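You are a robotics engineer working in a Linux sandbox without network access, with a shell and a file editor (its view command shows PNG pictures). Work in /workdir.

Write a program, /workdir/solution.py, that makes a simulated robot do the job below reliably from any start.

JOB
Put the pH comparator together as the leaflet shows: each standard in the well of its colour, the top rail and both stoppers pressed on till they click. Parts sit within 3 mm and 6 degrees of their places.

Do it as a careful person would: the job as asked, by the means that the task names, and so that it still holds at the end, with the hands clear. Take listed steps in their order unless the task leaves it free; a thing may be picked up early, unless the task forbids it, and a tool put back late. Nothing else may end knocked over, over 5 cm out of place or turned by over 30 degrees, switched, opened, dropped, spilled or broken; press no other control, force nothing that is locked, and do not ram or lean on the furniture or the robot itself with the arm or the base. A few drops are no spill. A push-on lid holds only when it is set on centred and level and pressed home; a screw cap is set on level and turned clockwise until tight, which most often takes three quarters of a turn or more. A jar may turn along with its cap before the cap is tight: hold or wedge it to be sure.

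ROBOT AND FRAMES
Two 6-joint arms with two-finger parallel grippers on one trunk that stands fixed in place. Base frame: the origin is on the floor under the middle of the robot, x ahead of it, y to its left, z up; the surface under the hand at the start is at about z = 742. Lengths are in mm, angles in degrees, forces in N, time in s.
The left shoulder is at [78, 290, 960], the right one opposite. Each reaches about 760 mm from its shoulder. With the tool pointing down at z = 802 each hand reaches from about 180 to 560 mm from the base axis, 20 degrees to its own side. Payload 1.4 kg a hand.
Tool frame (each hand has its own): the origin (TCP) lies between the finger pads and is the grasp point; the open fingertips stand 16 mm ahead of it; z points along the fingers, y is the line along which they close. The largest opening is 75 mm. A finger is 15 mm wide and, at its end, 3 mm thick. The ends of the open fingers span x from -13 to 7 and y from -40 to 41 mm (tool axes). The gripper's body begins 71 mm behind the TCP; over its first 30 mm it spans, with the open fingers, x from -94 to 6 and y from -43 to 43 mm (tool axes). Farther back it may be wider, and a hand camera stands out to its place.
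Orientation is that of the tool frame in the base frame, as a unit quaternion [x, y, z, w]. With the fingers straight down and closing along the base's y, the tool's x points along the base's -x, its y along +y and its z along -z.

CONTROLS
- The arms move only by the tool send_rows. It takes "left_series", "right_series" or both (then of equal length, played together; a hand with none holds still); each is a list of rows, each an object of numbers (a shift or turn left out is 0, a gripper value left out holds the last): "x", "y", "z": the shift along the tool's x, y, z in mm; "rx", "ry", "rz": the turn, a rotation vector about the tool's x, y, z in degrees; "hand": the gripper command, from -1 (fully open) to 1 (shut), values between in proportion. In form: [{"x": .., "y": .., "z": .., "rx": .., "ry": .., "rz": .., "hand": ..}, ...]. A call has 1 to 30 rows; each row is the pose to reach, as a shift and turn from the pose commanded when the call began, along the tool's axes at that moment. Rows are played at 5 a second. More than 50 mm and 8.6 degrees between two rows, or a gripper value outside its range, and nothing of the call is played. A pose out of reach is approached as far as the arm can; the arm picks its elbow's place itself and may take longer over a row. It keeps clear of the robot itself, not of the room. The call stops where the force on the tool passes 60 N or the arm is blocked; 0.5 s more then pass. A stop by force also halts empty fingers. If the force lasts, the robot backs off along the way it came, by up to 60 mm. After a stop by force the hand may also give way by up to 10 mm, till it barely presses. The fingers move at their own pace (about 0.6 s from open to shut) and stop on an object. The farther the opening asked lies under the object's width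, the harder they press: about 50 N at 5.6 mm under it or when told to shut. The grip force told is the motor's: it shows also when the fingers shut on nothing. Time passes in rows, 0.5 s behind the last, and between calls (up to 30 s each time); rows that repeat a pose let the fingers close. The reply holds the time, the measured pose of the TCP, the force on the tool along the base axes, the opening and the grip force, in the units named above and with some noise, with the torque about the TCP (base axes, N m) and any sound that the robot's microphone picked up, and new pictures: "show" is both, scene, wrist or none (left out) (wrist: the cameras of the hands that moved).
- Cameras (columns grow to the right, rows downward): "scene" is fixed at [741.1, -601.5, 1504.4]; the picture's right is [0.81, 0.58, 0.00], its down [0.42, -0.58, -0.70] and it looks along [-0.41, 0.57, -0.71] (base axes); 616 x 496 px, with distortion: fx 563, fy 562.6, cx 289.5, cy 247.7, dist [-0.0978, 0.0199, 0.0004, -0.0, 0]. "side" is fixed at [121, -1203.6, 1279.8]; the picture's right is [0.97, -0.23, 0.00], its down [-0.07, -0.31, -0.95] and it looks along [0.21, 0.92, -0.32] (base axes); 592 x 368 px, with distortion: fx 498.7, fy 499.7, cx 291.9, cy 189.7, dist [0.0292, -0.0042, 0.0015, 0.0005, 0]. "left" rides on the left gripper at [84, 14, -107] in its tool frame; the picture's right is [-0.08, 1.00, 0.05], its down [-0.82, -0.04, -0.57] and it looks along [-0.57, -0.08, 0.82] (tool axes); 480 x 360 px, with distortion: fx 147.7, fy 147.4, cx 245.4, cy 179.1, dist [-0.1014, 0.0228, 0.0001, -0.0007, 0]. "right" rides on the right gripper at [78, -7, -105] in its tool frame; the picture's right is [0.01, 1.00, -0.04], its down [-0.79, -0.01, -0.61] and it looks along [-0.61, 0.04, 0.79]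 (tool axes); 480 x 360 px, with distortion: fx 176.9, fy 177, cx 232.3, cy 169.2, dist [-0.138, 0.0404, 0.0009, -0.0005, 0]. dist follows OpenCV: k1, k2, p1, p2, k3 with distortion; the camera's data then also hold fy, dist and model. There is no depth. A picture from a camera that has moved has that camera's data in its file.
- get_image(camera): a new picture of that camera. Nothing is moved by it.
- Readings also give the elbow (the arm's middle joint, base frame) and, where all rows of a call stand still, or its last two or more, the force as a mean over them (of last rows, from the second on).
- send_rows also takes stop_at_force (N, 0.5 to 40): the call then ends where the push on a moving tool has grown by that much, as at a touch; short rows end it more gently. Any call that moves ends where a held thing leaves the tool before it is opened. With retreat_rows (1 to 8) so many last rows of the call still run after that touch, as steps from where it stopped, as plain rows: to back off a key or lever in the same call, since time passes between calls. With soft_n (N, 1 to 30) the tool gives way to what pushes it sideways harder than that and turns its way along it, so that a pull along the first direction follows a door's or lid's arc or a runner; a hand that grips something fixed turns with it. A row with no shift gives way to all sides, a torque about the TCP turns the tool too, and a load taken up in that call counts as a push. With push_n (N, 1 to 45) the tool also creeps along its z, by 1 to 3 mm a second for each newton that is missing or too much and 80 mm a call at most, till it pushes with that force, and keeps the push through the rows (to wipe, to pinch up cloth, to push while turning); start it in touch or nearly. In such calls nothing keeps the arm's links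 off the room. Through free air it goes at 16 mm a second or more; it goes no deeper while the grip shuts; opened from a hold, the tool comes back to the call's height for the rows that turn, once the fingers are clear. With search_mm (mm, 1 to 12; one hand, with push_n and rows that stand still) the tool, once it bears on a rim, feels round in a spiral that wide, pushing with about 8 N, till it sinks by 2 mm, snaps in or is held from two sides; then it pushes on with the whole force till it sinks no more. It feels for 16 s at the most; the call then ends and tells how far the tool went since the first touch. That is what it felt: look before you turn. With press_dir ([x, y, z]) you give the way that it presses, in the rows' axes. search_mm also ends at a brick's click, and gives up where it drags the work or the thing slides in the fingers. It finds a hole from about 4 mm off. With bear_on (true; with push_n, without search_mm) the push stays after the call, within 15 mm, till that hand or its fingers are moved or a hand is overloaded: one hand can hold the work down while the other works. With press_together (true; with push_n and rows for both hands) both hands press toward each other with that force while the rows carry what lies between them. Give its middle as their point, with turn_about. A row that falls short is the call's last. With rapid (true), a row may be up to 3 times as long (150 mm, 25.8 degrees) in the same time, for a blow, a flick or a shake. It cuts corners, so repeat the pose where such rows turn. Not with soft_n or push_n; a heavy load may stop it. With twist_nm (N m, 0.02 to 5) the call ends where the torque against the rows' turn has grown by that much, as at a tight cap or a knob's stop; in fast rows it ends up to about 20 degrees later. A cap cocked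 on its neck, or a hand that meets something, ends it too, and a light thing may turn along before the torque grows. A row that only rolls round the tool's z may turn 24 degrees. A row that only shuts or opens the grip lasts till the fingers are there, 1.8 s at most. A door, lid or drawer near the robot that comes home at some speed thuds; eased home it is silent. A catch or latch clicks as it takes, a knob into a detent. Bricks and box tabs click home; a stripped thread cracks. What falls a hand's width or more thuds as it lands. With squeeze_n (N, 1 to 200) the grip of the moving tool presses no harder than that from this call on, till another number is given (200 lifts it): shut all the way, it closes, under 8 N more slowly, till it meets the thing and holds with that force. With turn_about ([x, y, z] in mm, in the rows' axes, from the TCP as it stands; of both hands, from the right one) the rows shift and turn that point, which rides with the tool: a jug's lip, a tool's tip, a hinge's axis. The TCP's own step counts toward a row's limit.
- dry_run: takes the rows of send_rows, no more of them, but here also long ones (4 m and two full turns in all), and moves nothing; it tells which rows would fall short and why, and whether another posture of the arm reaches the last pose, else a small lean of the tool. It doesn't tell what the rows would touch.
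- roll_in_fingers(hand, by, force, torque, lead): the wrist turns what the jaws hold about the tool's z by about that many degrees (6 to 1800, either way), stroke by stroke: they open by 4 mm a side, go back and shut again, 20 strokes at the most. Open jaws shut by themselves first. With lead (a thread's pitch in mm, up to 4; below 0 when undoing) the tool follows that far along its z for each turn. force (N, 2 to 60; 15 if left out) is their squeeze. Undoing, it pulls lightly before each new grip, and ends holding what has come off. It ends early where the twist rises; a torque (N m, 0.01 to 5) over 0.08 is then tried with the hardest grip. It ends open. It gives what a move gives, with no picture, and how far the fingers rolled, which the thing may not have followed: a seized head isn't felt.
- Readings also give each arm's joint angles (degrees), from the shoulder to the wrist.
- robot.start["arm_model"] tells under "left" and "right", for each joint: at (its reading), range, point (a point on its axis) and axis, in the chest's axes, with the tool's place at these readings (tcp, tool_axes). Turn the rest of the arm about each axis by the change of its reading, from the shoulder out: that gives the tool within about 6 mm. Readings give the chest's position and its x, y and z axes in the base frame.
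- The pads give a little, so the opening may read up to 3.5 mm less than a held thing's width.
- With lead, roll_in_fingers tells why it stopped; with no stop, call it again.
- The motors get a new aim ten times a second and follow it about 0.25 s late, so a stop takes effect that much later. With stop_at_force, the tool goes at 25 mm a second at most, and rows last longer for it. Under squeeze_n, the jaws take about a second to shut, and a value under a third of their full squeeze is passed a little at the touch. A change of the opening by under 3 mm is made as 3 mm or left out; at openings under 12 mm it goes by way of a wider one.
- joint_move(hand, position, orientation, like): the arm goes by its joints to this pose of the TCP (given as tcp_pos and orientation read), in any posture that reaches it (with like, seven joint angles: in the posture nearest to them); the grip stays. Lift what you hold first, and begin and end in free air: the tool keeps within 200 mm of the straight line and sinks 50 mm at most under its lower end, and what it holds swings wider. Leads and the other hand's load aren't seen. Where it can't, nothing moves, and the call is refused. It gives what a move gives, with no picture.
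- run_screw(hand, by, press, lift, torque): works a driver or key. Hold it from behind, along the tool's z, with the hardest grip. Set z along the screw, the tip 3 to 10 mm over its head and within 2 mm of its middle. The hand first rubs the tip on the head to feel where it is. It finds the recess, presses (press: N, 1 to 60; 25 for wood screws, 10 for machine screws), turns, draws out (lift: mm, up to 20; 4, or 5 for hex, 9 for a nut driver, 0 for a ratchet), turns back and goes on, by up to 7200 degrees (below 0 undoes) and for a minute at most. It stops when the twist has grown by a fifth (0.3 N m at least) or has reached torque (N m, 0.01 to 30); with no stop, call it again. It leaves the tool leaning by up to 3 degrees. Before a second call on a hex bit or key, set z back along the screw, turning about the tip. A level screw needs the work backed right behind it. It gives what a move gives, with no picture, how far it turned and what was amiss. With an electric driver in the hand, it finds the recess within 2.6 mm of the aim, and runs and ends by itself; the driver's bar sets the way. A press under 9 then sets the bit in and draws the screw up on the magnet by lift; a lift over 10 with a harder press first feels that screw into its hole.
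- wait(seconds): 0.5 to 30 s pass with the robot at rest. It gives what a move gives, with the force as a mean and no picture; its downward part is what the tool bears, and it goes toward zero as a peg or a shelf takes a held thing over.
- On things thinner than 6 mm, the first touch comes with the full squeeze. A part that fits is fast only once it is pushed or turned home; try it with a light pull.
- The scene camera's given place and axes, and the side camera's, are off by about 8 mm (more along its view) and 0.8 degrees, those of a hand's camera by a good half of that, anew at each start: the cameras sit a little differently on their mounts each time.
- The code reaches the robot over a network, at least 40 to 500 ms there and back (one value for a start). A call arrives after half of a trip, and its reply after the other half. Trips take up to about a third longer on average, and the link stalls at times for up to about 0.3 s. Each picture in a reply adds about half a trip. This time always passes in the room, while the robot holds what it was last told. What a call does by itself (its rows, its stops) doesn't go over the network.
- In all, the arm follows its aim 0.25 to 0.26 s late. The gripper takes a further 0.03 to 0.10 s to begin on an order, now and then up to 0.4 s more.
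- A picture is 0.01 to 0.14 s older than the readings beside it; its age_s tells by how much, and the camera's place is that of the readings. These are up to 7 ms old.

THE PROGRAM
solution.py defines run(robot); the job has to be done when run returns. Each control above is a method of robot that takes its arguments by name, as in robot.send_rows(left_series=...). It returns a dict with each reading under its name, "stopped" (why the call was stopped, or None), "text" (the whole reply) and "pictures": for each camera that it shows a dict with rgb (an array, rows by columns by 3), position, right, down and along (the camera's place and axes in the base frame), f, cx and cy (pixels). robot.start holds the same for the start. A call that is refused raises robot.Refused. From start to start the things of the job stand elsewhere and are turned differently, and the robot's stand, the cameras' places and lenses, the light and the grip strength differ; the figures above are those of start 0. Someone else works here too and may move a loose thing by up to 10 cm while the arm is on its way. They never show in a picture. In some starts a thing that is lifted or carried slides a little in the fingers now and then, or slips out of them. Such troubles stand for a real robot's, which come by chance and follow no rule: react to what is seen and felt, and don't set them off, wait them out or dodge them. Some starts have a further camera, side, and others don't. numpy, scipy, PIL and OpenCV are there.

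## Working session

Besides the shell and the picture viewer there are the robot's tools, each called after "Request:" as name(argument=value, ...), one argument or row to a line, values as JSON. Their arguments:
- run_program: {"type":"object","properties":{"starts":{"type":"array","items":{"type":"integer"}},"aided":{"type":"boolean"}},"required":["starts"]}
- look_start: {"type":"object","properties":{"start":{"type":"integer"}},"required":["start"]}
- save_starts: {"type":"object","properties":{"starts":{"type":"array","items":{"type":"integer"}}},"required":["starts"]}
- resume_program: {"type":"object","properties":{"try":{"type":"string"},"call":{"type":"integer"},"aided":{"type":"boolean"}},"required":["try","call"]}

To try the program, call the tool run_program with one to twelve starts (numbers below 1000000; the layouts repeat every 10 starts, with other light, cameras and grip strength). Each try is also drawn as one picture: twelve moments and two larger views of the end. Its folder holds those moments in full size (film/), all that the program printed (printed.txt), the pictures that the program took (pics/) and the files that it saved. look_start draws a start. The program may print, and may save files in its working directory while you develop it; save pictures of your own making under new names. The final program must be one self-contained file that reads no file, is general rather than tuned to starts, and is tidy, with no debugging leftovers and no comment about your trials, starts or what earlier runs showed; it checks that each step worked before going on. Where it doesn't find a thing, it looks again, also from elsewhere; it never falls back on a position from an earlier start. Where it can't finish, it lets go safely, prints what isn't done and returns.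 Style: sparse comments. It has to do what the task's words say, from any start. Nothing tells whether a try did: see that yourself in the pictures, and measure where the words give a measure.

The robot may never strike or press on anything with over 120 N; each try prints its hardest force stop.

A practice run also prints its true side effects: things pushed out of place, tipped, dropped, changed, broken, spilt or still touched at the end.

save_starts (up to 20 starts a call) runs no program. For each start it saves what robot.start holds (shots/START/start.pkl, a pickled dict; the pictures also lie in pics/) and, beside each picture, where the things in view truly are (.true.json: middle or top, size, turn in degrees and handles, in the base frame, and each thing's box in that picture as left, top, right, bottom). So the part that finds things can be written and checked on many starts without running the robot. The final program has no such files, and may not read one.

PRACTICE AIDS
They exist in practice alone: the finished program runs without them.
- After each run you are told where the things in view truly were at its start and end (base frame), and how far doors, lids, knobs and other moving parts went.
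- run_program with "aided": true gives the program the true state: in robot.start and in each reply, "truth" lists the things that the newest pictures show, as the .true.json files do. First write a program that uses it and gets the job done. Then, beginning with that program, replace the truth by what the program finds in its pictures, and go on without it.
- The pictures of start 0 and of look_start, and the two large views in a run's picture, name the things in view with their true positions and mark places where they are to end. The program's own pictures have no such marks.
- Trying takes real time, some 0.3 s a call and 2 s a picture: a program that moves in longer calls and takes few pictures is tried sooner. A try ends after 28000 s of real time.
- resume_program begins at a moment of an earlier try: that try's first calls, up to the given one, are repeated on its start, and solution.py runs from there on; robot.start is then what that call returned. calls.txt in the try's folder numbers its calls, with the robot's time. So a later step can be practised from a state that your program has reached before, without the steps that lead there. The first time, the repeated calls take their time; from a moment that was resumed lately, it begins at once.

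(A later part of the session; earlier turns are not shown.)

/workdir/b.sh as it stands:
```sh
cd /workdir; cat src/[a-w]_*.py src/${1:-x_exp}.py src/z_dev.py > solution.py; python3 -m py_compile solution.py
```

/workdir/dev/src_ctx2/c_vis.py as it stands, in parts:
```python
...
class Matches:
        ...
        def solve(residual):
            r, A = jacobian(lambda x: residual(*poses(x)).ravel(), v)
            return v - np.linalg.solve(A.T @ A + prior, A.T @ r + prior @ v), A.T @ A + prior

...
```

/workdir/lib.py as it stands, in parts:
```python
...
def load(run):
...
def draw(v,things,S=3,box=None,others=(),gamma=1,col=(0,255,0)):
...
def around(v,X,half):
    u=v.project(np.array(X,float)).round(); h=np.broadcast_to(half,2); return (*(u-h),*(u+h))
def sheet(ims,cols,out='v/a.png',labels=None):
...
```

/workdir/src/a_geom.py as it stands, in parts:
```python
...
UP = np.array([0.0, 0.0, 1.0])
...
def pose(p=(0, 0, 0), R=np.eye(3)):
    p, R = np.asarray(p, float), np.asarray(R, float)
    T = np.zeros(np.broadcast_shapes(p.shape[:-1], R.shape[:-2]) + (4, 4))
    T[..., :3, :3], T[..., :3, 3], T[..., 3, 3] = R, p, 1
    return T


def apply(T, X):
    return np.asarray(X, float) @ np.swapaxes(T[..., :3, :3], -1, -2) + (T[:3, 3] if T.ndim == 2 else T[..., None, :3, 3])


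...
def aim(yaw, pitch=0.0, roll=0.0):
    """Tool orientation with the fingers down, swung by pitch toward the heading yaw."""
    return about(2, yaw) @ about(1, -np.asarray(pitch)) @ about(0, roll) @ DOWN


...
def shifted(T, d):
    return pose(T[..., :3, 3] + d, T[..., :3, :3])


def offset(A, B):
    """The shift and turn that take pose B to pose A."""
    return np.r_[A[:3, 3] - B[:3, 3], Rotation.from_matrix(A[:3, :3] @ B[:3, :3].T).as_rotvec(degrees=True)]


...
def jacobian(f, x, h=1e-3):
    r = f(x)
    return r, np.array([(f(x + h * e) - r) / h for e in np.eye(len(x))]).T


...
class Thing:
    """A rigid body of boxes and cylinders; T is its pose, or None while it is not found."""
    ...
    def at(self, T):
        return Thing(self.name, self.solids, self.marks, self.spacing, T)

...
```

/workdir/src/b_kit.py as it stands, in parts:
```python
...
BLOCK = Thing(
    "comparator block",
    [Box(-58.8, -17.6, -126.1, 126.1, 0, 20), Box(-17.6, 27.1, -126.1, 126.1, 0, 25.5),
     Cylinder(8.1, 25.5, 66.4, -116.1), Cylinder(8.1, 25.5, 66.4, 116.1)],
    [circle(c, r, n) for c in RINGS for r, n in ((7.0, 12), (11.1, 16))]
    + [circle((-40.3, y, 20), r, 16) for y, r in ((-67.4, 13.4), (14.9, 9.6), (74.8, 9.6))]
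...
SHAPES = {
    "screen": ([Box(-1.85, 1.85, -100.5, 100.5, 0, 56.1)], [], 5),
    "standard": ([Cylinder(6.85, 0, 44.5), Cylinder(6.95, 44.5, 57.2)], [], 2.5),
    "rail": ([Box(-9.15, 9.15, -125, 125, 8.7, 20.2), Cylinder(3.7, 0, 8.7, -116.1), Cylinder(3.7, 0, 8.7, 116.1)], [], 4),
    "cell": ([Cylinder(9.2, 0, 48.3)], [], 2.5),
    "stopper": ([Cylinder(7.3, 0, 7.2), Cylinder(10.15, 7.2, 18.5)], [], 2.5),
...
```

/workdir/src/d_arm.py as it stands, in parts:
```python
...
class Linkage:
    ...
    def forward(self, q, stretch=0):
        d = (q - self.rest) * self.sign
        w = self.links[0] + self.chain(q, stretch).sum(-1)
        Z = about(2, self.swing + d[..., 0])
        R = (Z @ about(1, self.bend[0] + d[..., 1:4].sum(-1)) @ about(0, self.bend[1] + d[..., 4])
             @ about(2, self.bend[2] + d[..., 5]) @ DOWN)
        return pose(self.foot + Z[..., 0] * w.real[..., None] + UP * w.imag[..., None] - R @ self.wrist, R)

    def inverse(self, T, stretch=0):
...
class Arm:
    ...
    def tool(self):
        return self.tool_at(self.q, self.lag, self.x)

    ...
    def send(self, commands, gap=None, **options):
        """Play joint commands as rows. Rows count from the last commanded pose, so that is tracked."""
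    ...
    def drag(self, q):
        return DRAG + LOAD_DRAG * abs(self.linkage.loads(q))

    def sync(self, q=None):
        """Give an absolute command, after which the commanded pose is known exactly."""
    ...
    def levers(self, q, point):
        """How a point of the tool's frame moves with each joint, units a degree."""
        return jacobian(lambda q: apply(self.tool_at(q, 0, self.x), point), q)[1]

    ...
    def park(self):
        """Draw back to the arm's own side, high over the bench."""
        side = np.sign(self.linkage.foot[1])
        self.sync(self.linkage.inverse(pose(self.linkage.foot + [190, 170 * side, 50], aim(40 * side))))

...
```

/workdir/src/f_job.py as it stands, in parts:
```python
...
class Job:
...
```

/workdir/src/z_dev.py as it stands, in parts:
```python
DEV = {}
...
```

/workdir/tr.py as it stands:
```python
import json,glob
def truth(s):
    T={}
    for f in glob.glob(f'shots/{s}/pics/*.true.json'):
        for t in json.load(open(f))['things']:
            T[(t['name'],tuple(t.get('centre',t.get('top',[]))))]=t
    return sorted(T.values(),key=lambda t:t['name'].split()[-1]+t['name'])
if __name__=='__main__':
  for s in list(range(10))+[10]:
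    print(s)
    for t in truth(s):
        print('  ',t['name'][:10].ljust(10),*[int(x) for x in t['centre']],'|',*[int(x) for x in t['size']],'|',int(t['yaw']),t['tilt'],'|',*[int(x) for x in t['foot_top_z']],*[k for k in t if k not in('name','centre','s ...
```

```bash
cd /workdir && cat > o.sh <<'E'
cat /workdir/runs/$1/out.txt | tr -s ' ' | sed 's/\[ /[/g; s/ \]/]/g; s/\. / /g; s/\.\]/]/g; s/-0 /0 /g' | grep -v '^ *$' | cut -c1-330
E
sh o.sh 015_start3 | head -50; echo; sh o.sh 015_start2 | head -36
```

```text
opal screen right 33 3.0 2.3 0.8 check [-0.5 0.2 -0.2] 0.53 0.76 9.0 1.1 gap 2.6 check [-0.5 0.2 -0.1] 0.45 0.76 grip [1.91 -0.02 0.56 0.22 0.02 0.08]
 in hand [-0.3 0 0.4 -0.2 -0.2 0.3] 0.53 0.77 lean 24.000000000000004 8.6 8.7 0.6 
 in hand [-0.2 -0.1 0.3 -0.1 0 0.3] 0.56 0.47 7.8 4.6 9.5 8.4 3.7 6.4 4.7 3.6 at [3.5 1.9 26.4 4.3 1.9 25.6] 
 in hand [0 -0.1 0.2 -0.1 0.1 0.2] 0.6 0.48 then [5.9 2.9 21.2 6.8 2.9 19.7] 18.0 [1 1.1 1.9] 
 in hand [-0.5 0.1 0.3 -0.2 -0.1 0.2] 0.58 0.48 7.3 12.2 9.9 5.9 8.3 4.5 3.8 5.8 at [-1.7 2.6 21.5 1.3 2.6 19.3] 
 in hand [-0.3 0 -0.2 0.1 0.6 0.2] 0.51 0 then [2.3 6.6 20.5 5 6.7 17.4] 18.0 [-2.6 -1.1 3.4] 
 in hand [-0.3 0 -0.2 0 0.7 0.2] 0.57 0 5.2 2.6 1.0 0.7 at [-0.5 0.1 20.5 0.3 0.1 20] 
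 in hand [-0.2 0 -0.2 0 0.6 0.2] 0.53 0 then [2 5.1 20.3 3.9 5.2 17] 18.0 [0.5 -0.2 4.1] 
 in hand [-0.2 0 -0.2 0 0.6 0.2] 0.54 0 3.9 0.2 at [0 0.1 20.7 -0.2 0.1 21] 
 in hand [-0.2 0 -0.2 0 0.6 0.2] 0.53 0 then [1.7 4.4 20.3 2.5 4.4 18.2] 18.0 [-0.7 -0.2 3.9] 
 in hand [-0.6 0 -0.1 0 0.5 0.2] 0.57 0.67 20.2 1.2 4.4 3.5 2.2 4.2 2.1 0.9 at [-0.7 -0.3 20.4 -0.6 -0.3 21.1] 
 in hand [-0.2 -0.1 -0.2 0.1 0.6 0.2] 0.61 0.69 then [-1 4.3 20.8 0.6 4.3 19.2] 18.0 [-2.2 -1.1 4] 
 seated [-1 4.3 20.8 0.6 4.3 19.2] [-2.2 -1.1 4] block [-12.9 9.5 -3.5]
 verify [0.1 0.5 5.3 0.9 0 -0] [0.29, 0.37, 0.31, 0.2, 0.33] 0.66
 verify [-0.2 1.4 7.8 1 0 -0] [0.36, 0.35, 0.39, 0.38, 0.35] 0.68
purple standard left 50 3.8 2.7 0.5 check [-0.6 0 0] 0.55 0.58 9.2 0.7 gap 13.0 check [0 0 -0] 0.43 0.53 grip [1.11 -0.15 0.73 -0.04 0.34 -0.04]
 in hand [-0.5 0.1 0.5 0 -0.3 -0.1] 0.5 0.61 lean 0.0 4.5 6.4 3.0 4.5 3.5 1.6 
 in hand [-0.3 0.7 0.2 -0.1 -0.2 0.1] 0.4 0.66 2.9 2.0 1.5 1.5 1.0 at [-0.5 0.1 20.1] 
 in hand [0.2 0.7 0 -0.1 0 0.1] 0.52 0.64 then [-0.8 -0.2 17.4] 18.5 [-1.3 0.5 5.4] 
 in hand [0 0.7 0.2 -0.1 -0.1 0.1] 0.42 0.66 5.6 0.8 at [0.3 -0.3 22.6] 
 in hand [0 0.7 0.1 -0.1 -0.1 0] 0.47 0.64 then [3.6 -3.6 18.9] 18.5 [-0.3 0.3 2.3] 
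 in hand [-0.1 0.7 0.3 -0.1 -0.1 0.1] 0.36 0.65 7.4 0.6 at [0.4 -0.1 20.7] 
 in hand [0.2 0.7 0.1 -0.1 0 0.1] 0.43 0.63 then [-0.8 -0.4 17.6] 18.5 [-0.5 0.9 4] 
 in hand [-0.3 0.8 0.1 -0.2 -0.2 0.2] 0.49 0.67 4.3 0.3 at [-0.1 0.1 21.9] 
 in hand [0.7 0.8 -0.1 -0.1 0.2 0.1] 0.47 0.66 then [-0.5 -0.9 18.4] 18.5 [-0.6 -0.5 6.3] 
 in hand [0.2 0.6 0.1 -0.1 0 0.1] 0.37 0.68 5.7 2.3 2.3 0.3 at [0.2 0.2 21.5] 
 in hand [0 0.6 0.2 -0.1 -0.1 0.1] 0.38 0.64 then [2.9 -2.9 18.8] 18.5 [-0.5 0.2 2.4] 
 in hand [-0.3 0.6 0.3 -0.1 -0.2 0.1] 0.41 0.68 9.4 1.3 2.3 0.8 at [0.1 0.2 20.3] 
 in hand [0.2 0.8 0.1 -0.1 0 0.1] 0.42 0.64 then [-1.2 -0.1 13] 18.5 [1.1 0.6 1.7] 
 seated [-0.6 -0.4 0.2] [-0.2 0 2.1] block [-13.2 9.6 -3.4]
 verify [-0.1 -0.2 -0.1 0 0 -0] [0.48, 0.35, 0.28, 0.4, 0.39] 0.71
blue standard left 45 5.9 3.8 1.2 check [1 -0.1 0] 0.55 0.62 9.0 0.5 gap 13.0 check [0.8 -0.2 0] 0.53 0.59 grip [0.33 -0.09 0.54 -0.17 0.22 -0.23]
 in hand [-0.2 0.1 0.4 0 -0.2 -0] 0.66 0.62 lean 0.0 5.5 5.4 1.9 
 in hand [-0.2 0.3 0.3 0 -0.2 0] 0.5 0.69 6.1 0.8 at [0.6 0.2 22.4] 
 in hand [0.2 0.5 0.1 -0.1 0 0.1] 0.47 0.66 then [0.9 -0.1 13.9] 18.5 [-1.6 1.2 0.6] 
 seated [0.6 -1.6 -0.5] [0.5 -0.7 1.6] block [-13.1 9.4 -3.5]
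 verify [-0.1 -0.1 0 0 0 -0] [0.57, 0.36, 0.32, 0.38, 0.34] 0.71
teal standard left 45 4.2 2.4 0.8 check [0.3 -0.1 0] 0.47 0.61 8.9 0.7 gap 13.0 check [1.3 0 0] 0.4 0.51 grip [0.09 0.35 1.22 0.03 0.05 -0.17]
 in hand [-0.3 0 0.3 0 -0.2 0] 0.64 0.63 lean 0.0 3.8 3.5 2.2 
 in hand [0 0 0.2 0 -0.1 -0] 0.51 0.68 3.2 2.1 1.1 2.2 0.3 at [-0.2 -0.1 21.2] 
 in hand [0.2 0.2 0.1 0 0 0] 0.46 0.68 then [0.5 -0.1 14.5] 18.5 [0.7 -0.1 1.5] 
 seated [0.9 -1.1 0] [-0.1 -0.2 1.5] block [-13.1 9.2 -3.5]
 verify [0 -0.3 -0.1 0 0 0] [0.51, 0.33, 0.28, 0.34, 0.26] 0.72
green standard left 39 5.9 3.2 1.3 check [0 0.1 0] 0.58 0.56 9.3 0.4 gap 13.0 check [1.5 -0.4 -0] 0.57 0.5 grip [-1.65 -0.15 0.86 -0.24 0.16 0.03]
 in hand [-0.3 -0.1 0.3 0.1 -0.3 -0.1] 0.57 0.54 lean 0.0 2.6 5.6 0.9 
 in hand [-0.3 0.2 0.4 0 -0.3 0] 0.39 0.73 6.7 1.5 0.7 at [0.3 0.4 22.3] 
 in hand [0.2 0.6 0.2 -0.1 0 0.1] 0.32 0.71 then [0.2 0.3 15] 18.5 [-0.5 1 1.4] 
 seated [0.7 -0.4 -0.5] [-0.6 0.4 2.1] block [-12.9 9.1 -3.5]
 verify [0 0 0.1 0 0 -0] [0.59, 0.36, 0.26, 0.35, 0.26] 0.74
yellow standard left 39 3.7 3.0 1.0 check [-0.2 0.1 -0] 0.62 0.59 9.4 0.6 gap 13.0 check [0.5 0 -0] 0.52 0.53 grip [0.07 0.31 0.45 -0.24 -0.01 -0.13]

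opal screen right 21 2.1 2.9 1.0 check [-0.3 1.4 -0.2] 0.59 0.65 9.9 1.5 0.8 gap 3.0 check [-0.3 -1.1 -0] 0.68 0.64 grip [-0.4 -0.49 0.38 -0.09 -0.09 0.06]
 in hand [0.3 0 -0.3 0 0.3 -0] 0.74 0.65 lean 8.999999999999984 7.8 6.4 2.8 1.4 
 in hand [0.6 -0.2 -0.5 0 0.4 0.2] 0.57 0.63 7.3 1.2 4.2 1.3 1.9 2.2 2.0 1.1 at [0 -0.5 21.1 -0.8 -0.5 21.7] 
 in hand [0.5 -0.2 -0.4 0.2 0.4 0.1] 0.5 0.6 then [0.9 5 19.5 0.7 5 15.8] 18.0 [1.5 -0.3 4.9] 
 seated [0.9 5 19.5 0.7 5 15.8] [1.5 -0.3 4.9] block [1 0.3 0.2]
 verify [0.3 0 19 0.1 0 0] [0.14, 0.04, 0.03, 0.08, 0.15] 0.58
 verify [0 0.3 11.9 0.1 0 -0] [0.16, 0.19, 0.18, 0.19, 0.09] 0.61
purple standard right 21 3.2 4.5 2.1 check [-0.4 0 -0] 0.52 0.54 10.5 1.4 gap 13.1 check [0 -0.2 -0] 0.45 0.53 grip [1.34 0.59 1.23 0.09 0.03 -0.15]
 in hand [0.1 0.4 -0.1 -0.2 0.1 0.1] 0.47 0.54 lean 0.0 5.1 4.5 2.1 
 in hand [-0.6 -0.8 0.3 0.2 -0.5 -0.1] 0.38 0.65 5.0 0.6 at [0.4 -0.2 22.2] 
 in hand [0 -0.9 0 0.1 0.1 -0] 0.41 0.69 then [-0.4 0 13.1] 18.5 [0.8 -0.7 0.9] 
 seated [-0.4 0.5 0.3] [-1.4 0.2 2.4] block [0.4 0.7 0.3]
 verify [0 -0.1 0 0 0 -0] [0.56, 0.28, 0.32, 0.41, 0.23] 0.67
blue standard right 39 4.7 4.8 2.3 check [-0.2 -0.3 0] 0.45 0.65 9.3 0.6 gap 12.9 check [0.2 -0.2 0] 0.42 0.62 grip [-0.53 -0.21 -0.09 0.03 -0.11 -0.23]
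 in hand [-0.5 0 0.6 0 -0.5 0] 0.37 0.65 lean 0.0 5.8 4.5 2.0 
 in hand [-0.4 -0.1 0.5 0 -0.3 -0] 0.41 0.64 6.6 0.9 0.9 at [0 0.3 20] 
 in hand [0.1 -0.1 0.1 0 0 -0] 0.39 0.61 then [0.3 0.4 18] 18.5 [-1.4 -1 3.4] 
 in hand [-0.6 0 0.6 0 -0.5 -0] 0.42 0.55 4.4 2.1 1.6 1.6 0.9 at [0.4 0.8 22.1] 
 in hand [0 -0.1 0.2 0 -0.1 -0] 0.44 0.62 then [-0.7 0.4 17.2] 18.5 [-0.4 0.1 2.7] 
 in hand [-0.6 -0.1 0.5 0 -0.4 -0] 0.49 0.58 3.7 1.1 1.7 2.5 1.3 2.9 0.6 at [0.6 0 21.1] 
 in hand [0 0 0.1 0 0 0] 0.38 0.62 then [1 1.1 18.6] 18.5 [-1.6 0.5 2.7] 
 in hand [-0.3 0 0.3 0 -0.2 0] 0.41 0.55 6.1 3.5 2.5 1.9 1.9 2.0 1.2 at [0.9 -0.3 22.8] 
 in hand [0 0 0.1 0 0 -0] 0.41 0.6 then [-0.3 -0.1 13.7] 18.5 [0.5 1.4 1.2] 
 seated [-0.4 0.1 -0.2] [0.2 -0.7 2.1] block [1.3 0.7 0.2]
 verify [0 -0.1 0.2 0 0 0] [0.49, 0.31, 0.27, 0.28, 0.2] 0.53
teal standard right 27 10.6 4.3 3.2 3.6 1.8 check [0 0.1 0] 0.47 0.63 8.2 1.8 5.6 4.4 2.0 5.1 2.1 1.3 gap 13.1 check [1.3 1.4 0] 0.43 0.65 grip [-3.14 0.11 0.72 -0.1 0.11 -0.06]
 in hand [-0.2 0 0.3 0 -0.2 -0] 0.44 0.64 lean 0.0 3.6 4.3 0.7 
 in hand [0.8 -0.3 0.2 0.1 0.2 -0.1] 0.48 0.64 6.1 1.6 2.2 2.1 3.1 3.4 1.7 1.8 at [0.3 -0.1 21.8] 
 in hand [0.6 -0.4 0.3 0 0.1 -0] 0.41 0.63 then [1.3 0.3 13.4] 18.5 [-0.5 0.5 1.4] 
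 seated [1.2 0.9 -0.4] [-0.3 -0.9 2.4] block [0.8 0.4 0.4]
 verify [0 0.1 -0.1 0 0 -0] [0.58, 0.29, 0.32, 0.39, 0.26] 0.64
green standard right 39 9.3 2.1 check [0 -0.4 0] 0.44 0.63 8.7 3.0 1.4 gap 13.1 check [1.2 0.1 -0] 0.44 0.62 grip [0.37 0.06 -0.62 -0.18 0.47 -0.47]
 in hand [-0.6 0.2 0.4 0 -0.4 0] 0.44 0.65 lean 0.0 5.0 3.7 1.8 
 in hand [-0.7 0 0.4 0 -0.5 0] 0.35 0.66 5.2 2.6 3.0 1.3 0.7 at [0.4 -0.5 22] 
 in hand [-0.2 0 0.1 0 -0.1 -0] 0.31 0.62 then [-0.8 -0.6 13.6] 18.5 [0 1.2 1.8] 
 seated [-0.9 0.3 -0.5] [-1.6 0.3 4.5] block [1 0.2 0.4]
```

View /workdir/runs/015_start2/film.png

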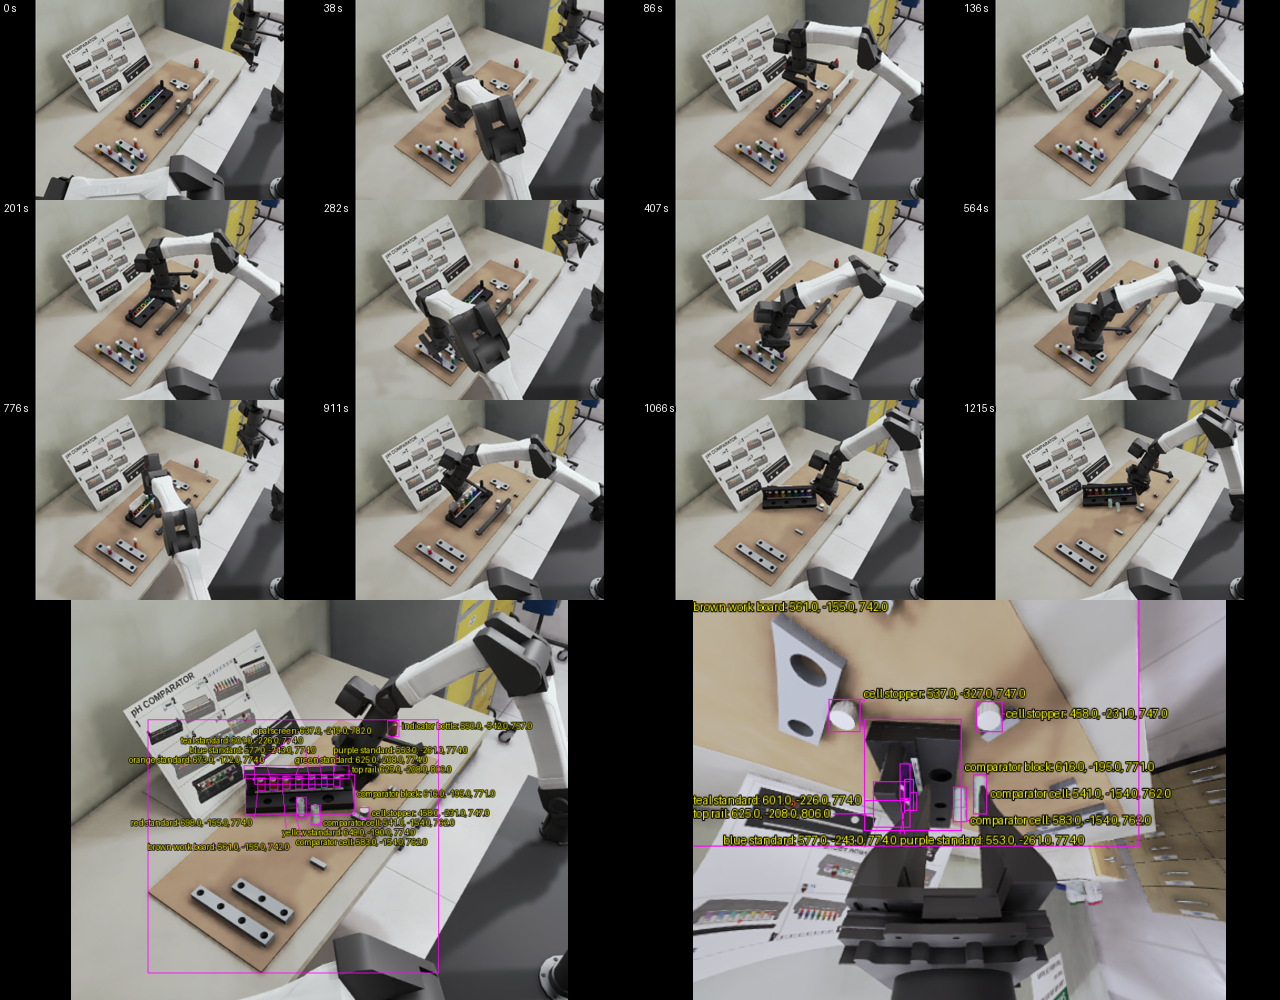

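```bash
cd /workdir && sh o.sh 015_start2 | sed -n '/^top rail/,/^middle cell/p' | cut -c1-260; sh o.sh 015_start3 | tail -24 | head -14; sh o.sh 015_start2 | sed -n '/^yellow/,/^top rail/p' | grep -o "^[a-z]* standard [a-z]* [0-9]*\|then.*" | tr '\n' ';'
```

```text
top rail right 21 3.8 2.2 0.6 check [0.1 -0.3 -0.2] 0.77 0.52 9.4 1.2 gap 17.9 check [0.1 -0.1 0.2] 0.64 0.65 grip [-0.54 -0.34 0.88 0.08 0.09 0]
 in hand [0.1 0 0.1 0 0.1 -0] 0.66 0.56 lean 6.000000000000026 7.4 6.2 2.0 
 in hand [0.1 0 0.1 0 0.1 0] 0.55 0.61 15.6 1.8 2.0 1.5 2.4 1.7 2.5 2.3 at [0.8 1.2 12.2 0.7 1.2 12.5] 
 in hand [0.1 0.1 0.2 0.1 0 0.2] 0.57 0.66 then [0.5 0.2 6.1 1.3 0.2 6.2] 8.900000000000006 [6.3 0.8 -0.5] 
 seated [0.5 0.2 6.1 1.3 0.2 6.2] [6.3 0.8 -0.5] block [0.4 0.8 0.5]
 verify [0 0 12.6 -2.4 0 0] [0.26, 0.23, 0.25, 0.26, 0.22] 0.61
 verify [0.3 0.1 18.7 0.9 0 -0] [0.02, 0.02, 0.05, 0.11, 0.13] 0
<< 420 send_rows None ['heard: snap'] >>
47.7 << 422 send_rows stopped in row 10 (right hand): the held thing left the tool; the commanded pose is now the measured one ['stopped in row 10 (right hand): the held thing left the tool; the commanded pose is now the measured one'] >>
13.8 [1.2 0.5 77.7]
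 [-6.6 -2.6 0] [-19.1 5.7 33.9] True
 verify [-0.1 0.2 15.3 0.1 0 -0] [0.06, 0.17, 0.05, 0.21, 0.26] 0
middle cell right 15 3.2 2.2 check [0.1 0.1 -0] 0.5 0.42 9.9 1.9 2.1 1.6 gap 17.7 check [1 -0.8 -0] 0.53 0.54 grip [-0.96 0.06 -1.16 0.07 -0.19 0.19]
 in hand [-0.6 0.1 0.2 0 -0.3 -0] 0.49 0.73 6.9 0.7 at [-0.1 0.1 22.7] 
 in hand [0 0.2 0 0 0 0] 0.61 0.69 then [-1.1 -0.6 17.6] 18.5 [-0.5 -1.3 7.3] 
 in hand [-0.3 0.2 0.1 0 -0.2 -0] 0.53 0.73 5.2 0.6 at [0.3 -0.4 21.8] 
 in hand [0 0.2 0 0 0 -0] 0.58 0.7 then [3.6 -4.4 18.9] 18.5 [-0.8 -0.2 2.9] 
 in hand [-0.4 0.2 0.1 0 -0.2 0] 0.53 0.73 7.5 3.4 3.1 1.0 at [0.6 0.1 22.8] 
 in hand [-0.1 0.1 0 0 -0.1 -0] 0.53 0.7 then [3.5 -2.6 18.9] 18.5 [0.6 -0.7 2.4] 
 in hand [-0.6 0 0.3 0 -0.4 0] 0.45 0.72 8.3 1.5 0.7 at [-0.6 0.4 21.9] 
 in hand [-0.2 0.1 0 0 -0.1 0] 0.55 0.7 then [-1.1 -0.7 17.7] 18.5 [-0.6 0 3.3] 
 in hand [-0.5 0 0.2 0 -0.3 -0] 0.55 0.72 4.9 0.4 at [0 -0.3 21.4] 
 in hand [0.1 0.2 0 0 0.1 0] 0.59 0.71 then [2.4 -4.9 18.9] 18.5 [0.1 0.5 2.6] 
 in hand [-0.6 0 0.2 0 -0.4 -0] 0.53 0.74 8.1 1.1 0.9 at [-0.1 0.9 21.8] 
 in hand [-0.2 0.2 0.1 -0.1 -0.1 0.1] 0.59 0.7 then [-0.6 -0.3 17.9] 18.5 [-1.2 -1 6.4] Traceback (most recent call last):
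 File "solution.py", line 1244, in run
 main(Spy())
yellow standard left 45;then [-0.8 -1.5 6.4] 12.5 [-1 1 1.4] ;yellow standard right 27;then [-0.6 -0.2 12.3] 18.5 [1.3 0.8 1.3] ;orange standard right 27;then [0.5 0.4 17.5] 18.5 [1.5 0 2.4] ;then [-0.1 -0.3 11.9] 18.5 [0.2 0.8 0.5] ;red standard right 50;then [-0.2 -0.1 13.6] 18.5 [0.7 0.2 2.2] ;
```

```bash
cd /workdir && cat > t.py <<'E'
from lib import *
L,V,arms=load('runs/015_start3')
W=[v for v in V if v.held=='yellow standard']
part=Thing('standard',*SHAPES['standard'])
ims=[]
for v in W[:5]:
    p=part.at(v.tool@v.grip)
    b=around(v,apply(p.T,[0,0,22]),(30,45))
    ims+=[draw(v,[],4,b,gamma=.7)]
for v in W[:5]:
    p=part.at(v.tool@v.grip)
    b=around(v,apply(p.T,[0,0,22]),(30,45))
    ims+=[draw(v,[p,BLOCK.at(v.block)],4,b,gamma=.7)]
sheet(ims,5)
L,V,arms=load('runs/015_start2')
k=max(i for i,v in enumerate(V) if v.held=='top rail')
sheet([v.image for v in V[k-1:k+5]],3,'v/b.png',[v.i for v in V[k-1:k+5]])
for m in L['moves']:
    if V[k].i-2<m['i']<424: print(m['i'],m['cmd'][-1].round(1),m['q'].round(1),m['tool'][:3,3].round(1),m['force'],L['log'][m['i']][2]['right_finger_gap'])
E
python3 t.py
```

```text
413 [ 12.4  63.6  37.7  62.4  69.5 -72.7] [ 12.5  66.2  36.3  64.4  69.6 -72.8] [-1.7 -2.9 88.7] [ 6.3  0.8 -0.5] 17.9
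416 [ 11.9  70.7  29.7  66.5  69.6 -73.5] [ 12.2  69.2  30.5  66.8  69.6 -72.9] [ 5.3 -4.2 90. ] [-8.  -1.2  0.6] 25.8
418 [ 12.1  70.   12.2  80.9  69.6 -72.7] [ 11.9  72.   21.9  78.9  69.6 -72.8] [-18.2 -15.9  98.3] [ 4.7  0.6 -2.4] 25.8
420 [14.8 63.  34.3 59.  88.4 -0.4] [13.  65.9 34.  60.8 95.7 -9.9] [  1.4 -45.4 103.1] [10.9 -4.7 -0.7] 18.2
422 [13.7 62.5 38.8 55.1 86.6 -2.1] [13.5 62.4 38.7 55.5 87.5 -2.8] [  2.5 -10.  113.1] [-1.   0.6  0. ] 0.0
423 [15.8 68.6 39.3 54.  87.4  1.2] [15.4 66.6 39.8 54.2 87.5  0.6] [-11.1   7.7  71.1] [-2.3 -1.2 -0.1] 0.0
```

View /workdir/v/a.png

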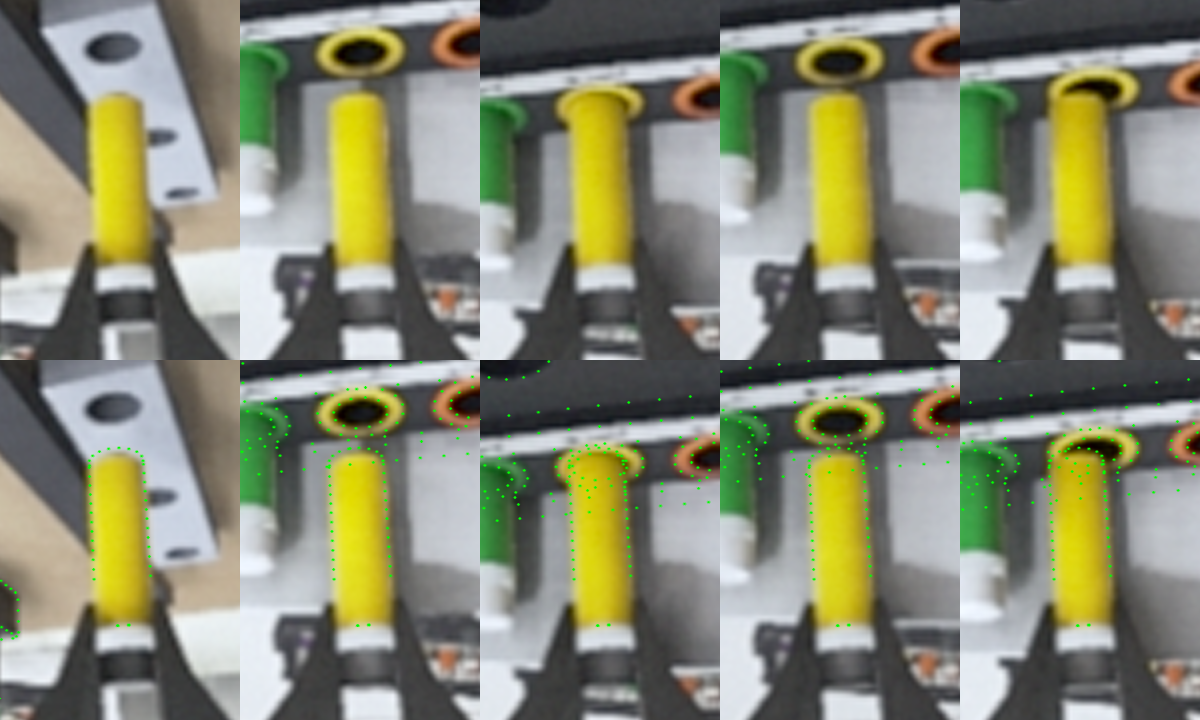

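View /workdir/v/b.png

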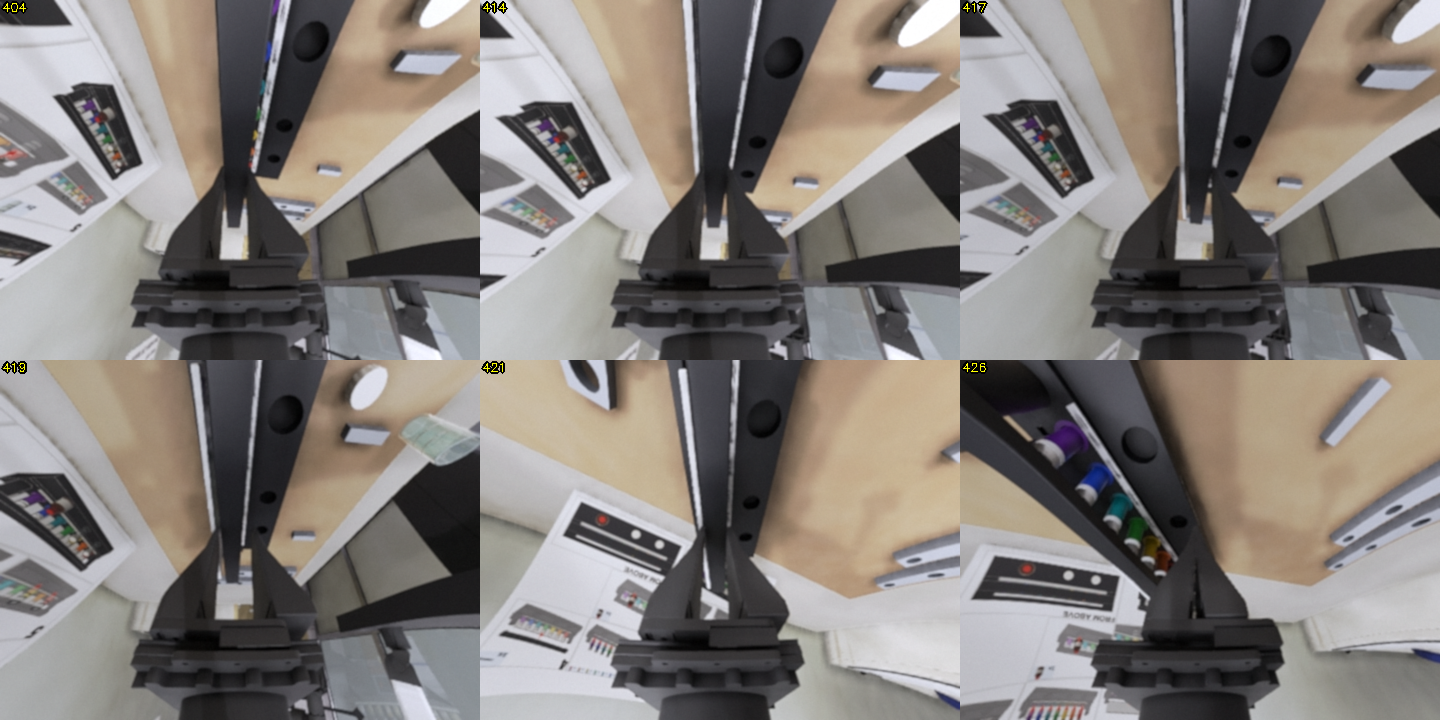

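```bash
cd /workdir && cat > t.py <<'E'
from lib import *
L,V,arms=load('runs/015_start3')
W=[v for v in V if v.held=='yellow standard']; a=arms['left']; foot=W[0].grip[:3,3]
print(a.levers(W[1].q,foot).round(1))
for m in L['moves']:
    if W[0].i<m['i']<W[6].i+1: print(m['i'],len(m['cmd']),(m['cmd'][-1]-m['q']).round(2),(m['q']-W[2].q).round(2),np.sign(m['cmd'][-1]-m['cmd'][-4]).astype(int),apply(m['tool'],foot).round(1),m['force'])
for v in W[:9]: print(v.i,offset(v.tool,v.model).round(1),(apply(v.tool,foot)-apply(v.model,foot)).round(1),offset(v.block,pose())[[0,1,5]].round(1))
E
python3 t.py | tr -s ' '
```

```text
[[ -5.1 -2.4 -4.5 -4. 1.6 -0.1]
 [ -9.3 1.6 2.8 2.5 3.3 -1.3]
 [ -0.1 -10.3 -6.3 -1.9 0.5 -0. ]]
308 20 [ 0.25 -1.58 0.16 -0.93 0.81 0.78] [ 0.4 -1.85 -7.78 10.08 0.62 0.19] [ 1 -1 1 -1 1 1] [-15.3 39.6 71.9] [ 4.2 -2.9 -0.1]
309 10 [-0.39 -2.44 1.08 -1.43 -0.96 -1.03] [-0.08 -1. -8.7 10.59 0.2 0.23] [-1 -1 1 -1 -1 -1] [-14.4 40.3 68.2] [ 6.3 -4. 1. ]
310 10 [-0.33 -2.83 1.38 -1.51 -0.85 -0.92] [-0.12 -1.09 -8.88 10.02 0.11 -0.11] [-1 -1 1 -1 -1 -1] [-11.2 38.8 71.3] [ 5.9 -3.6 -0.1]
311 9 [ 0.38 1.66 0.79 -1.06 1.12 0.73] [ 0.36 -0.77 -1.74 2.24 0.41 0.09] [ 1 1 1 -1 1 1] [-11.4 37.3 39.8] [-0.1 1.3 1.6]
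313 10 [-0.29 1.56 0.88 -1.3 -0.67 -0.87] [-0.18 -0.33 -0.47 0.8 -0.17 -0.11] [-1 1 1 -1 -1 -1] [-11.8 39.2 29.9] [-1. -0.9 1.4]
314 8 [-0.04 1.75 1.48 -2.08 0.16 -0.18] [0. 0. 0. 0. 0. 0.] [ 1 1 1 -1 1 1] [-12.3 37.9 25.1] [-0.5 -1.3 7.3]
316 6 [ 0.07 -2.28 -1.32 0.9 0.3 -0.07] [ 0.05 -0.89 -1.3 1.6 0.01 -0.01] [-1 -1 -1 1 -1 -1] [-11.3 36.6 37.1] [ 0.8 0.1 -2.5]
318 10 [-0.4 1.7 0.58 -0.91 -0.89 -0.74] [ 0.15 -0.2 -0.4 0.39 0.44 -0.12] [-1 1 1 -1 -1 -1] [-11.5 37.6 29.2] [-0.3 0. 1.5]
319 8 [-0.05 1.9 1.11 -0.68 0.02 0.04] [ 0.23 0.12 0.11 -1.41 0.52 -0.09] [ 1 1 1 -1 1 1] [-7.8 34.6 26.2] [-0.8 -0.2 2.9]
321 6 [-0.01 -2.24 -1.62 1.06 0.1 0.06] [ 0.25 -0.69 -1.17 0.42 0.52 -0.09] [-1 -1 -1 1 -1 -1] [-7.9 34.3 36.8] [ 0.2 0. -2. ]
323 10 [-0.35 1.59 0.4 -1.17 -0.64 -0.9 ] [-0.12 0.02 -0.51 1.07 -0.1 0.19] [-1 1 1 -1 -1 -1] [-14.1 39.8 25.8] [-2.5 0.9 0.9]
324 10 [-0.28 1.54 0.83 -1.17 -0.77 -0.97] [-0.14 -0.05 -1.18 0.79 0.29 0.1 ] [-1 1 1 -1 -1 -1] [-8.8 38.5 31.7] [-0.8 0.2 2. ]
325 10 [-0.31 1.45 1.09 -1.56 -0.77 -0.9 ] [-0.08 0.02 -1.2 1.19 0.22 -0.01] [-1 1 1 -1 -1 -1] [-10.8 38.9 30.3] [-0.7 -0.1 1.4]
326 8 [-0.03 1.78 1.09 -1.06 0.08 -0.23] [ 0.07 0.26 -0.37 -0.71 0.4 0.11] [ 1 1 1 -1 1 1] [-8.1 36.1 26.4] [ 0.6 -0.7 2.4]
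307 [ 0.3 0.3 0.1 0. 0. -0. ] [0.2 0.3 0.1] [-12.6 8.8 -3.5]
312 [ 0.1 -0. 0.1 0. 0. -0. ] [0.1 0. 0.1] [-12.9 9.2 -3.5]
315 [ 0.3 0.1 0. 0. 0.1 -0.1] [ 0.3 0.1 -0. ] [-12.8 8.8 -3.6]
317 [0.5 0.3 0. 0. 0. 0. ] [0.5 0.4 0. ] [-12.8 8.6 -3.5]
320 [ 0.1 -0.7 0.2 -0. 0. -0.1] [ 0.1 -0.7 0.2] [-12.8 8.8 -3.5]
322 [ 0.2 -0.2 -0.2 -0. 0. -0.1] [ 0.2 -0.2 -0.2] [-12.7 9. -3.6]
327 [ 0.4 -0.2 0. -0. 0.1 -0.1] [ 0.4 -0.3 0. ] [-12.8 8.8 -3.6]
329 [ 0.4 0.3 -0.2 -0. 0. -0. ] [ 0.4 0.3 -0.2] [-12.9 8.6 -3.6]
333 [ 0.4 0.3 -0. -0. 0. 0. ] [ 0.3 0.2 -0. ] [-12.9 8.9 -3.5]
```

```bash
cd /workdir && cat > src/x_exp.py <<'E'
def main(robot):
    job = Job(robot); DEV['job'] = job
    for arm in job.arms: arm.park()
    rng = np.random.default_rng(0); N = DEV['notes'] = []
    for arm, p, R in ((job.arms[0], (610, 50, 835), aim(-45, 39)), (job.arms[1], (590, -150, 820), aim(80, 21, -9)), (job.arms[1], (470, -100, 820), aim(25, 15))):
        L = arm.linkage; q = L.inverse(pose(p, R)); arm.sync(q); print(q)
        foot = apply(inv(pose(p, R)), np.array(p) - 50 * UP)
        J = jacobian(lambda q: apply(L.forward(q), foot), q)[1]
        rise = np.r_[0, L.inverse(shifted(pose(p, R), 18 * UP))[1:3] - q[1:3], 0, 0, 0]
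        b1 = np.copysign(np.maximum(abs(rise), 1.1), rise); b1[3:5] -= np.clip(np.linalg.solve(J[:2, 3:5], J[:2] @ b1), -6, 6)
        b2 = np.r_[1, 1.8 * np.sign(J[2, 1:3]), 0, 0, 1.4]; b2[3:5] -= np.clip(np.linalg.solve(J[:2, 3:5], J[:2] @ b2), -6, 6)
        print(b1, b2); D = arm.drag(q)
        def ramp(b, up, hold, flip, n, pw=1, rest=2):
            s = np.sign(b) * D
            return np.r_[np.linspace(0, 1, up + 1)[1:, None] * b + s, np.tile(b + s, (hold, 1)), b + np.linspace(1, -1, flip + 1)[1:, None] * s, np.linspace(1, 0, n + 1)[1:, None] ** pw * b - s, [-s] * rest]
        def ring(n, rep): return np.r_[np.repeat(np.linspace(1.6, 0.5, n) * (-1) ** np.arange(n), rep)[:, None] * D, np.zeros((2, 6))]
        for name, C in dict(now=ramp(b1, 3, 0, 1, 4), hold=ramp(b1, 2, 3, 1, 4), flip=ramp(b1, 2, 2, 3, 4), n3=ramp(b1, 2, 2, 2, 3), n6=ramp(b1, 2, 2, 2, 6), n2=ramp(b1, 2, 2, 2, 2), old=ramp(b2, 1, 2, 1, 4), old2=ramp(b2, 2, 2, 2, 4), ring1=ring(14, 1), ring2=ring(10, 2)).items():
            E = []
            for k in range(9):
                qq = q + rng.normal(0, 0.15, 6)
                arm.send(qq + C)
                E.append(arm.q - qq)
            E = np.array(E[1:]); print(name, (E @ J.T).std(0).round(1), (E @ J.T).mean(0).round(0), E.std(0).round(2)); N.append((name, q, E))
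        arm.park()
E
sh b.sh
```

```text
(no output)
```

Request:
run_program(
  starts=[3],
)

```text
start 3: the program ran to its end; ended at 1006 s after 278 calls; force stops 0; side effects: none; picture: runs/016_start3/film.png
truly, at the start (base frame, mm): green standard middle [438.0, 276.0, 782.0], turned 120.0 degrees; purple standard middle [562.0, 246.0, 782.0], turned -86.0 degrees; orange standard middle [558.0, 306.0, 782.0], turned -140.0 degrees; blue standard middle [604.0, 336.0, 782.0], turned 45.0 degrees; red standard middle [486.0, 323.0, 782.0], turned -20.0 degrees; teal standard middle [496.0, 266.0, 782.0], turned -31.0 degrees; yellow standard middle [451.0, 239.0, 782.0], turned 77.0 degrees; opal screen middle [490.0, -255.0, 781.0], turned 107.0 degrees; comparator cell middle [543.0, -324.0, 777.0], turned 74.0 degrees; comparator cell middle [440.0, -342.0, 770.0], turned 47.0 degrees; indicator bottle middle [630.0, -398.0, 773.0], turned 150.0 degrees; top rail middle [501.0, 215.0, 760.0], turned 6.0 degrees; cell stopper middle [526.0, -164.0, 762.0], turned 165.0 degrees; cell stopper middle [425.0, -122.0, 755.0], turned -49.0 degrees
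truly, at the end (base frame, mm): green standard middle [438.0, 276.0, 782.0], turned 120.0 degrees; purple standard middle [562.0, 246.0, 782.0], turned -86.0 degrees; orange standard middle [558.0, 306.0, 782.0], turned -140.0 degrees; blue standard middle [604.0, 336.0, 782.0], turned 45.0 degrees; red standard middle [486.0, 323.0, 782.0], turned -20.0 degrees; teal standard middle [496.0, 266.0, 782.0], turned -31.0 degrees; yellow standard middle [451.0, 239.0, 782.0], turned 77.0 degrees; opal screen middle [477.0, -262.0, 767.0], turned 117.0 degrees; comparator cell middle [598.0, -304.0, 762.0], turned 110.0 degrees; comparator cell middle [440.0, -342.0, 770.0], turned 47.0 degrees; indicator bottle middle [630.0, -398.0, 773.0], turned 150.0 degrees; top rail middle [501.0, 215.0, 760.0], turned 6.0 degrees; cell stopper middle [526.0, -164.0, 762.0], turned 165.0 degrees; cell stopper middle [425.0, -122.0, 755.0], turned -49.0 degrees
 cpu 1 pics 0
```

```bash
cd /workdir && sh o.sh 016_start3
```

```text
[21.84 58.94 55.08 29.31 75.67 -18.4]
[1.1 -1.1 -2.41 3.53 3.61 1.1] [1 -1.8 -1.8 3.24 3.42 1.4]
now [0.7 0.5 1.4] [-2 2 -5] [0.05 0.19 0.36 0.29 0.11 0.11]
hold [0.5 0.3 0.5] [-2 2 -4] [0.05 0.12 0.35 0.34 0.14 0.05]
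flip [0.8 0.3 1.2] [-2 2 -4] [0.05 0.14 0.41 0.28 0.1 0.09]
n3 [0.6 0.4 1.1] [-2 2 -5] [0.05 0.11 0.24 0.21 0.11 0.06]
n6 [0.8 0.3 1.2] [-2 1 -5] [0.02 0.12 0.32 0.31 0.04 0.1]
n2 [0.7 0.6 0.8] [-3 3 -7] [0.06 0.28 0.56 0.42 0.13 0.06]
old [0.4 0.3 1] [-2 2 -5] [0.04 0.08 0.18 0.2 0.1 0.08]
old2 [0.6 0.4 0.9] [-2 2 -5] [0.04 0.11 0.26 0.25 0.12 0.09]
ring1 [1 0.9 1.7] [-2 1 -4] [0.07 0.19 0.27 0.14 0.05 0.14]
ring2 [1.4 0.6 2.2] [-2 1 -4] [0.04 0.17 0.27 0.14 0.07 0.06]
[15.28 59.36 52.36 50.68 75.33 -60.77]
[1.1 -1.1 -2.78 3.64 2.95 1.1] [1 -1.8 -1.8 2.95 2.75 1.4]
now [1.5 0.4 1.7] [-4 0 -5] [0.05 0.18 0.47 0.28 0.11 0.1]
hold [1 0.3 1.2] [-4 0 -6] [0.03 0.17 0.31 0.21 0.07 0.12]
flip [1.7 0.6 2.2] [-4 0 -6] [0.06 0.18 0.31 0.21 0.09 0.11]
n3 [0.6 0.5 0.9] [-3 0 -5] [0.07 0.2 0.32 0.23 0.1 0.17]
n6 [1 0.6 1.5] [-3 0 -5] [0.08 0.11 0.33 0.22 0.12 0.13]
n2 [1.2 0.6 1.5] [-4 -1 -6] [0.05 0.15 0.24 0.16 0.12 0.11]
old [0.4 0.4 0.5] [-3 0 -4] [0.05 0.16 0.37 0.25 0.12 0.15]
old2 [1.5 0.4 1.7] [-4 0 -6] [0.03 0.18 0.39 0.2 0.12 0.1]
ring1 [1 0.9 1.8] [-2 -1 -4] [0.08 0.16 0.12 0.12 0.02 0.07]
ring2 [1.2 0.6 1.4] [-1 -1 -3] [0.05 0.14 0.35 0.22 0.07 0.06]
[26 43.07 81.45 40.48 90.26 0.96]
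[1.1 -1.39 -1.9 3.38 2.63 1.1] [1 -1.8 -1.8 3.52 2.5 1.4]
now [0.9 0.3 0.8] [-3 0 -3] [0.07 0.14 0.25 0.27 0.09 0.11]
hold [0.6 0.3 0.6] [-3 -1 -3] [0.05 0.13 0.13 0.1 0.06 0.06]
flip [0.9 0.5 0.7] [-4 -1 -3] [0.04 0.12 0.22 0.15 0.05 0.05]
n3 [1 0.4 1] [-3 0 -3] [0.06 0.09 0.16 0.1 0.09 0.09]
n6 [0.7 0.3 0.7] [-3 0 -4] [0.02 0.09 0.16 0.11 0.05 0.07]
n2 [0.7 0.5 0.3] [-4 -1 -4] [0.08 0.11 0.22 0.14 0.1 0.13]
old [0.4 0.3 0.5] [-3 0 -3] [0.04 0.17 0.2 0.16 0.06 0.05]
old2 [0.3 0.5 0.3] [-2 -1 -3] [0.08 0.14 0.22 0.16 0.11 0.13]
ring1 [0.9 0.8 0.8] [-2 -1 -3] [0.11 0.11 0.15 0.08 0.03 0.06]
ring2 [1.2 0.7 0.9] [-2 -1 -2] [0.08 0.11 0.19 0.16 0.06 0.06]
```

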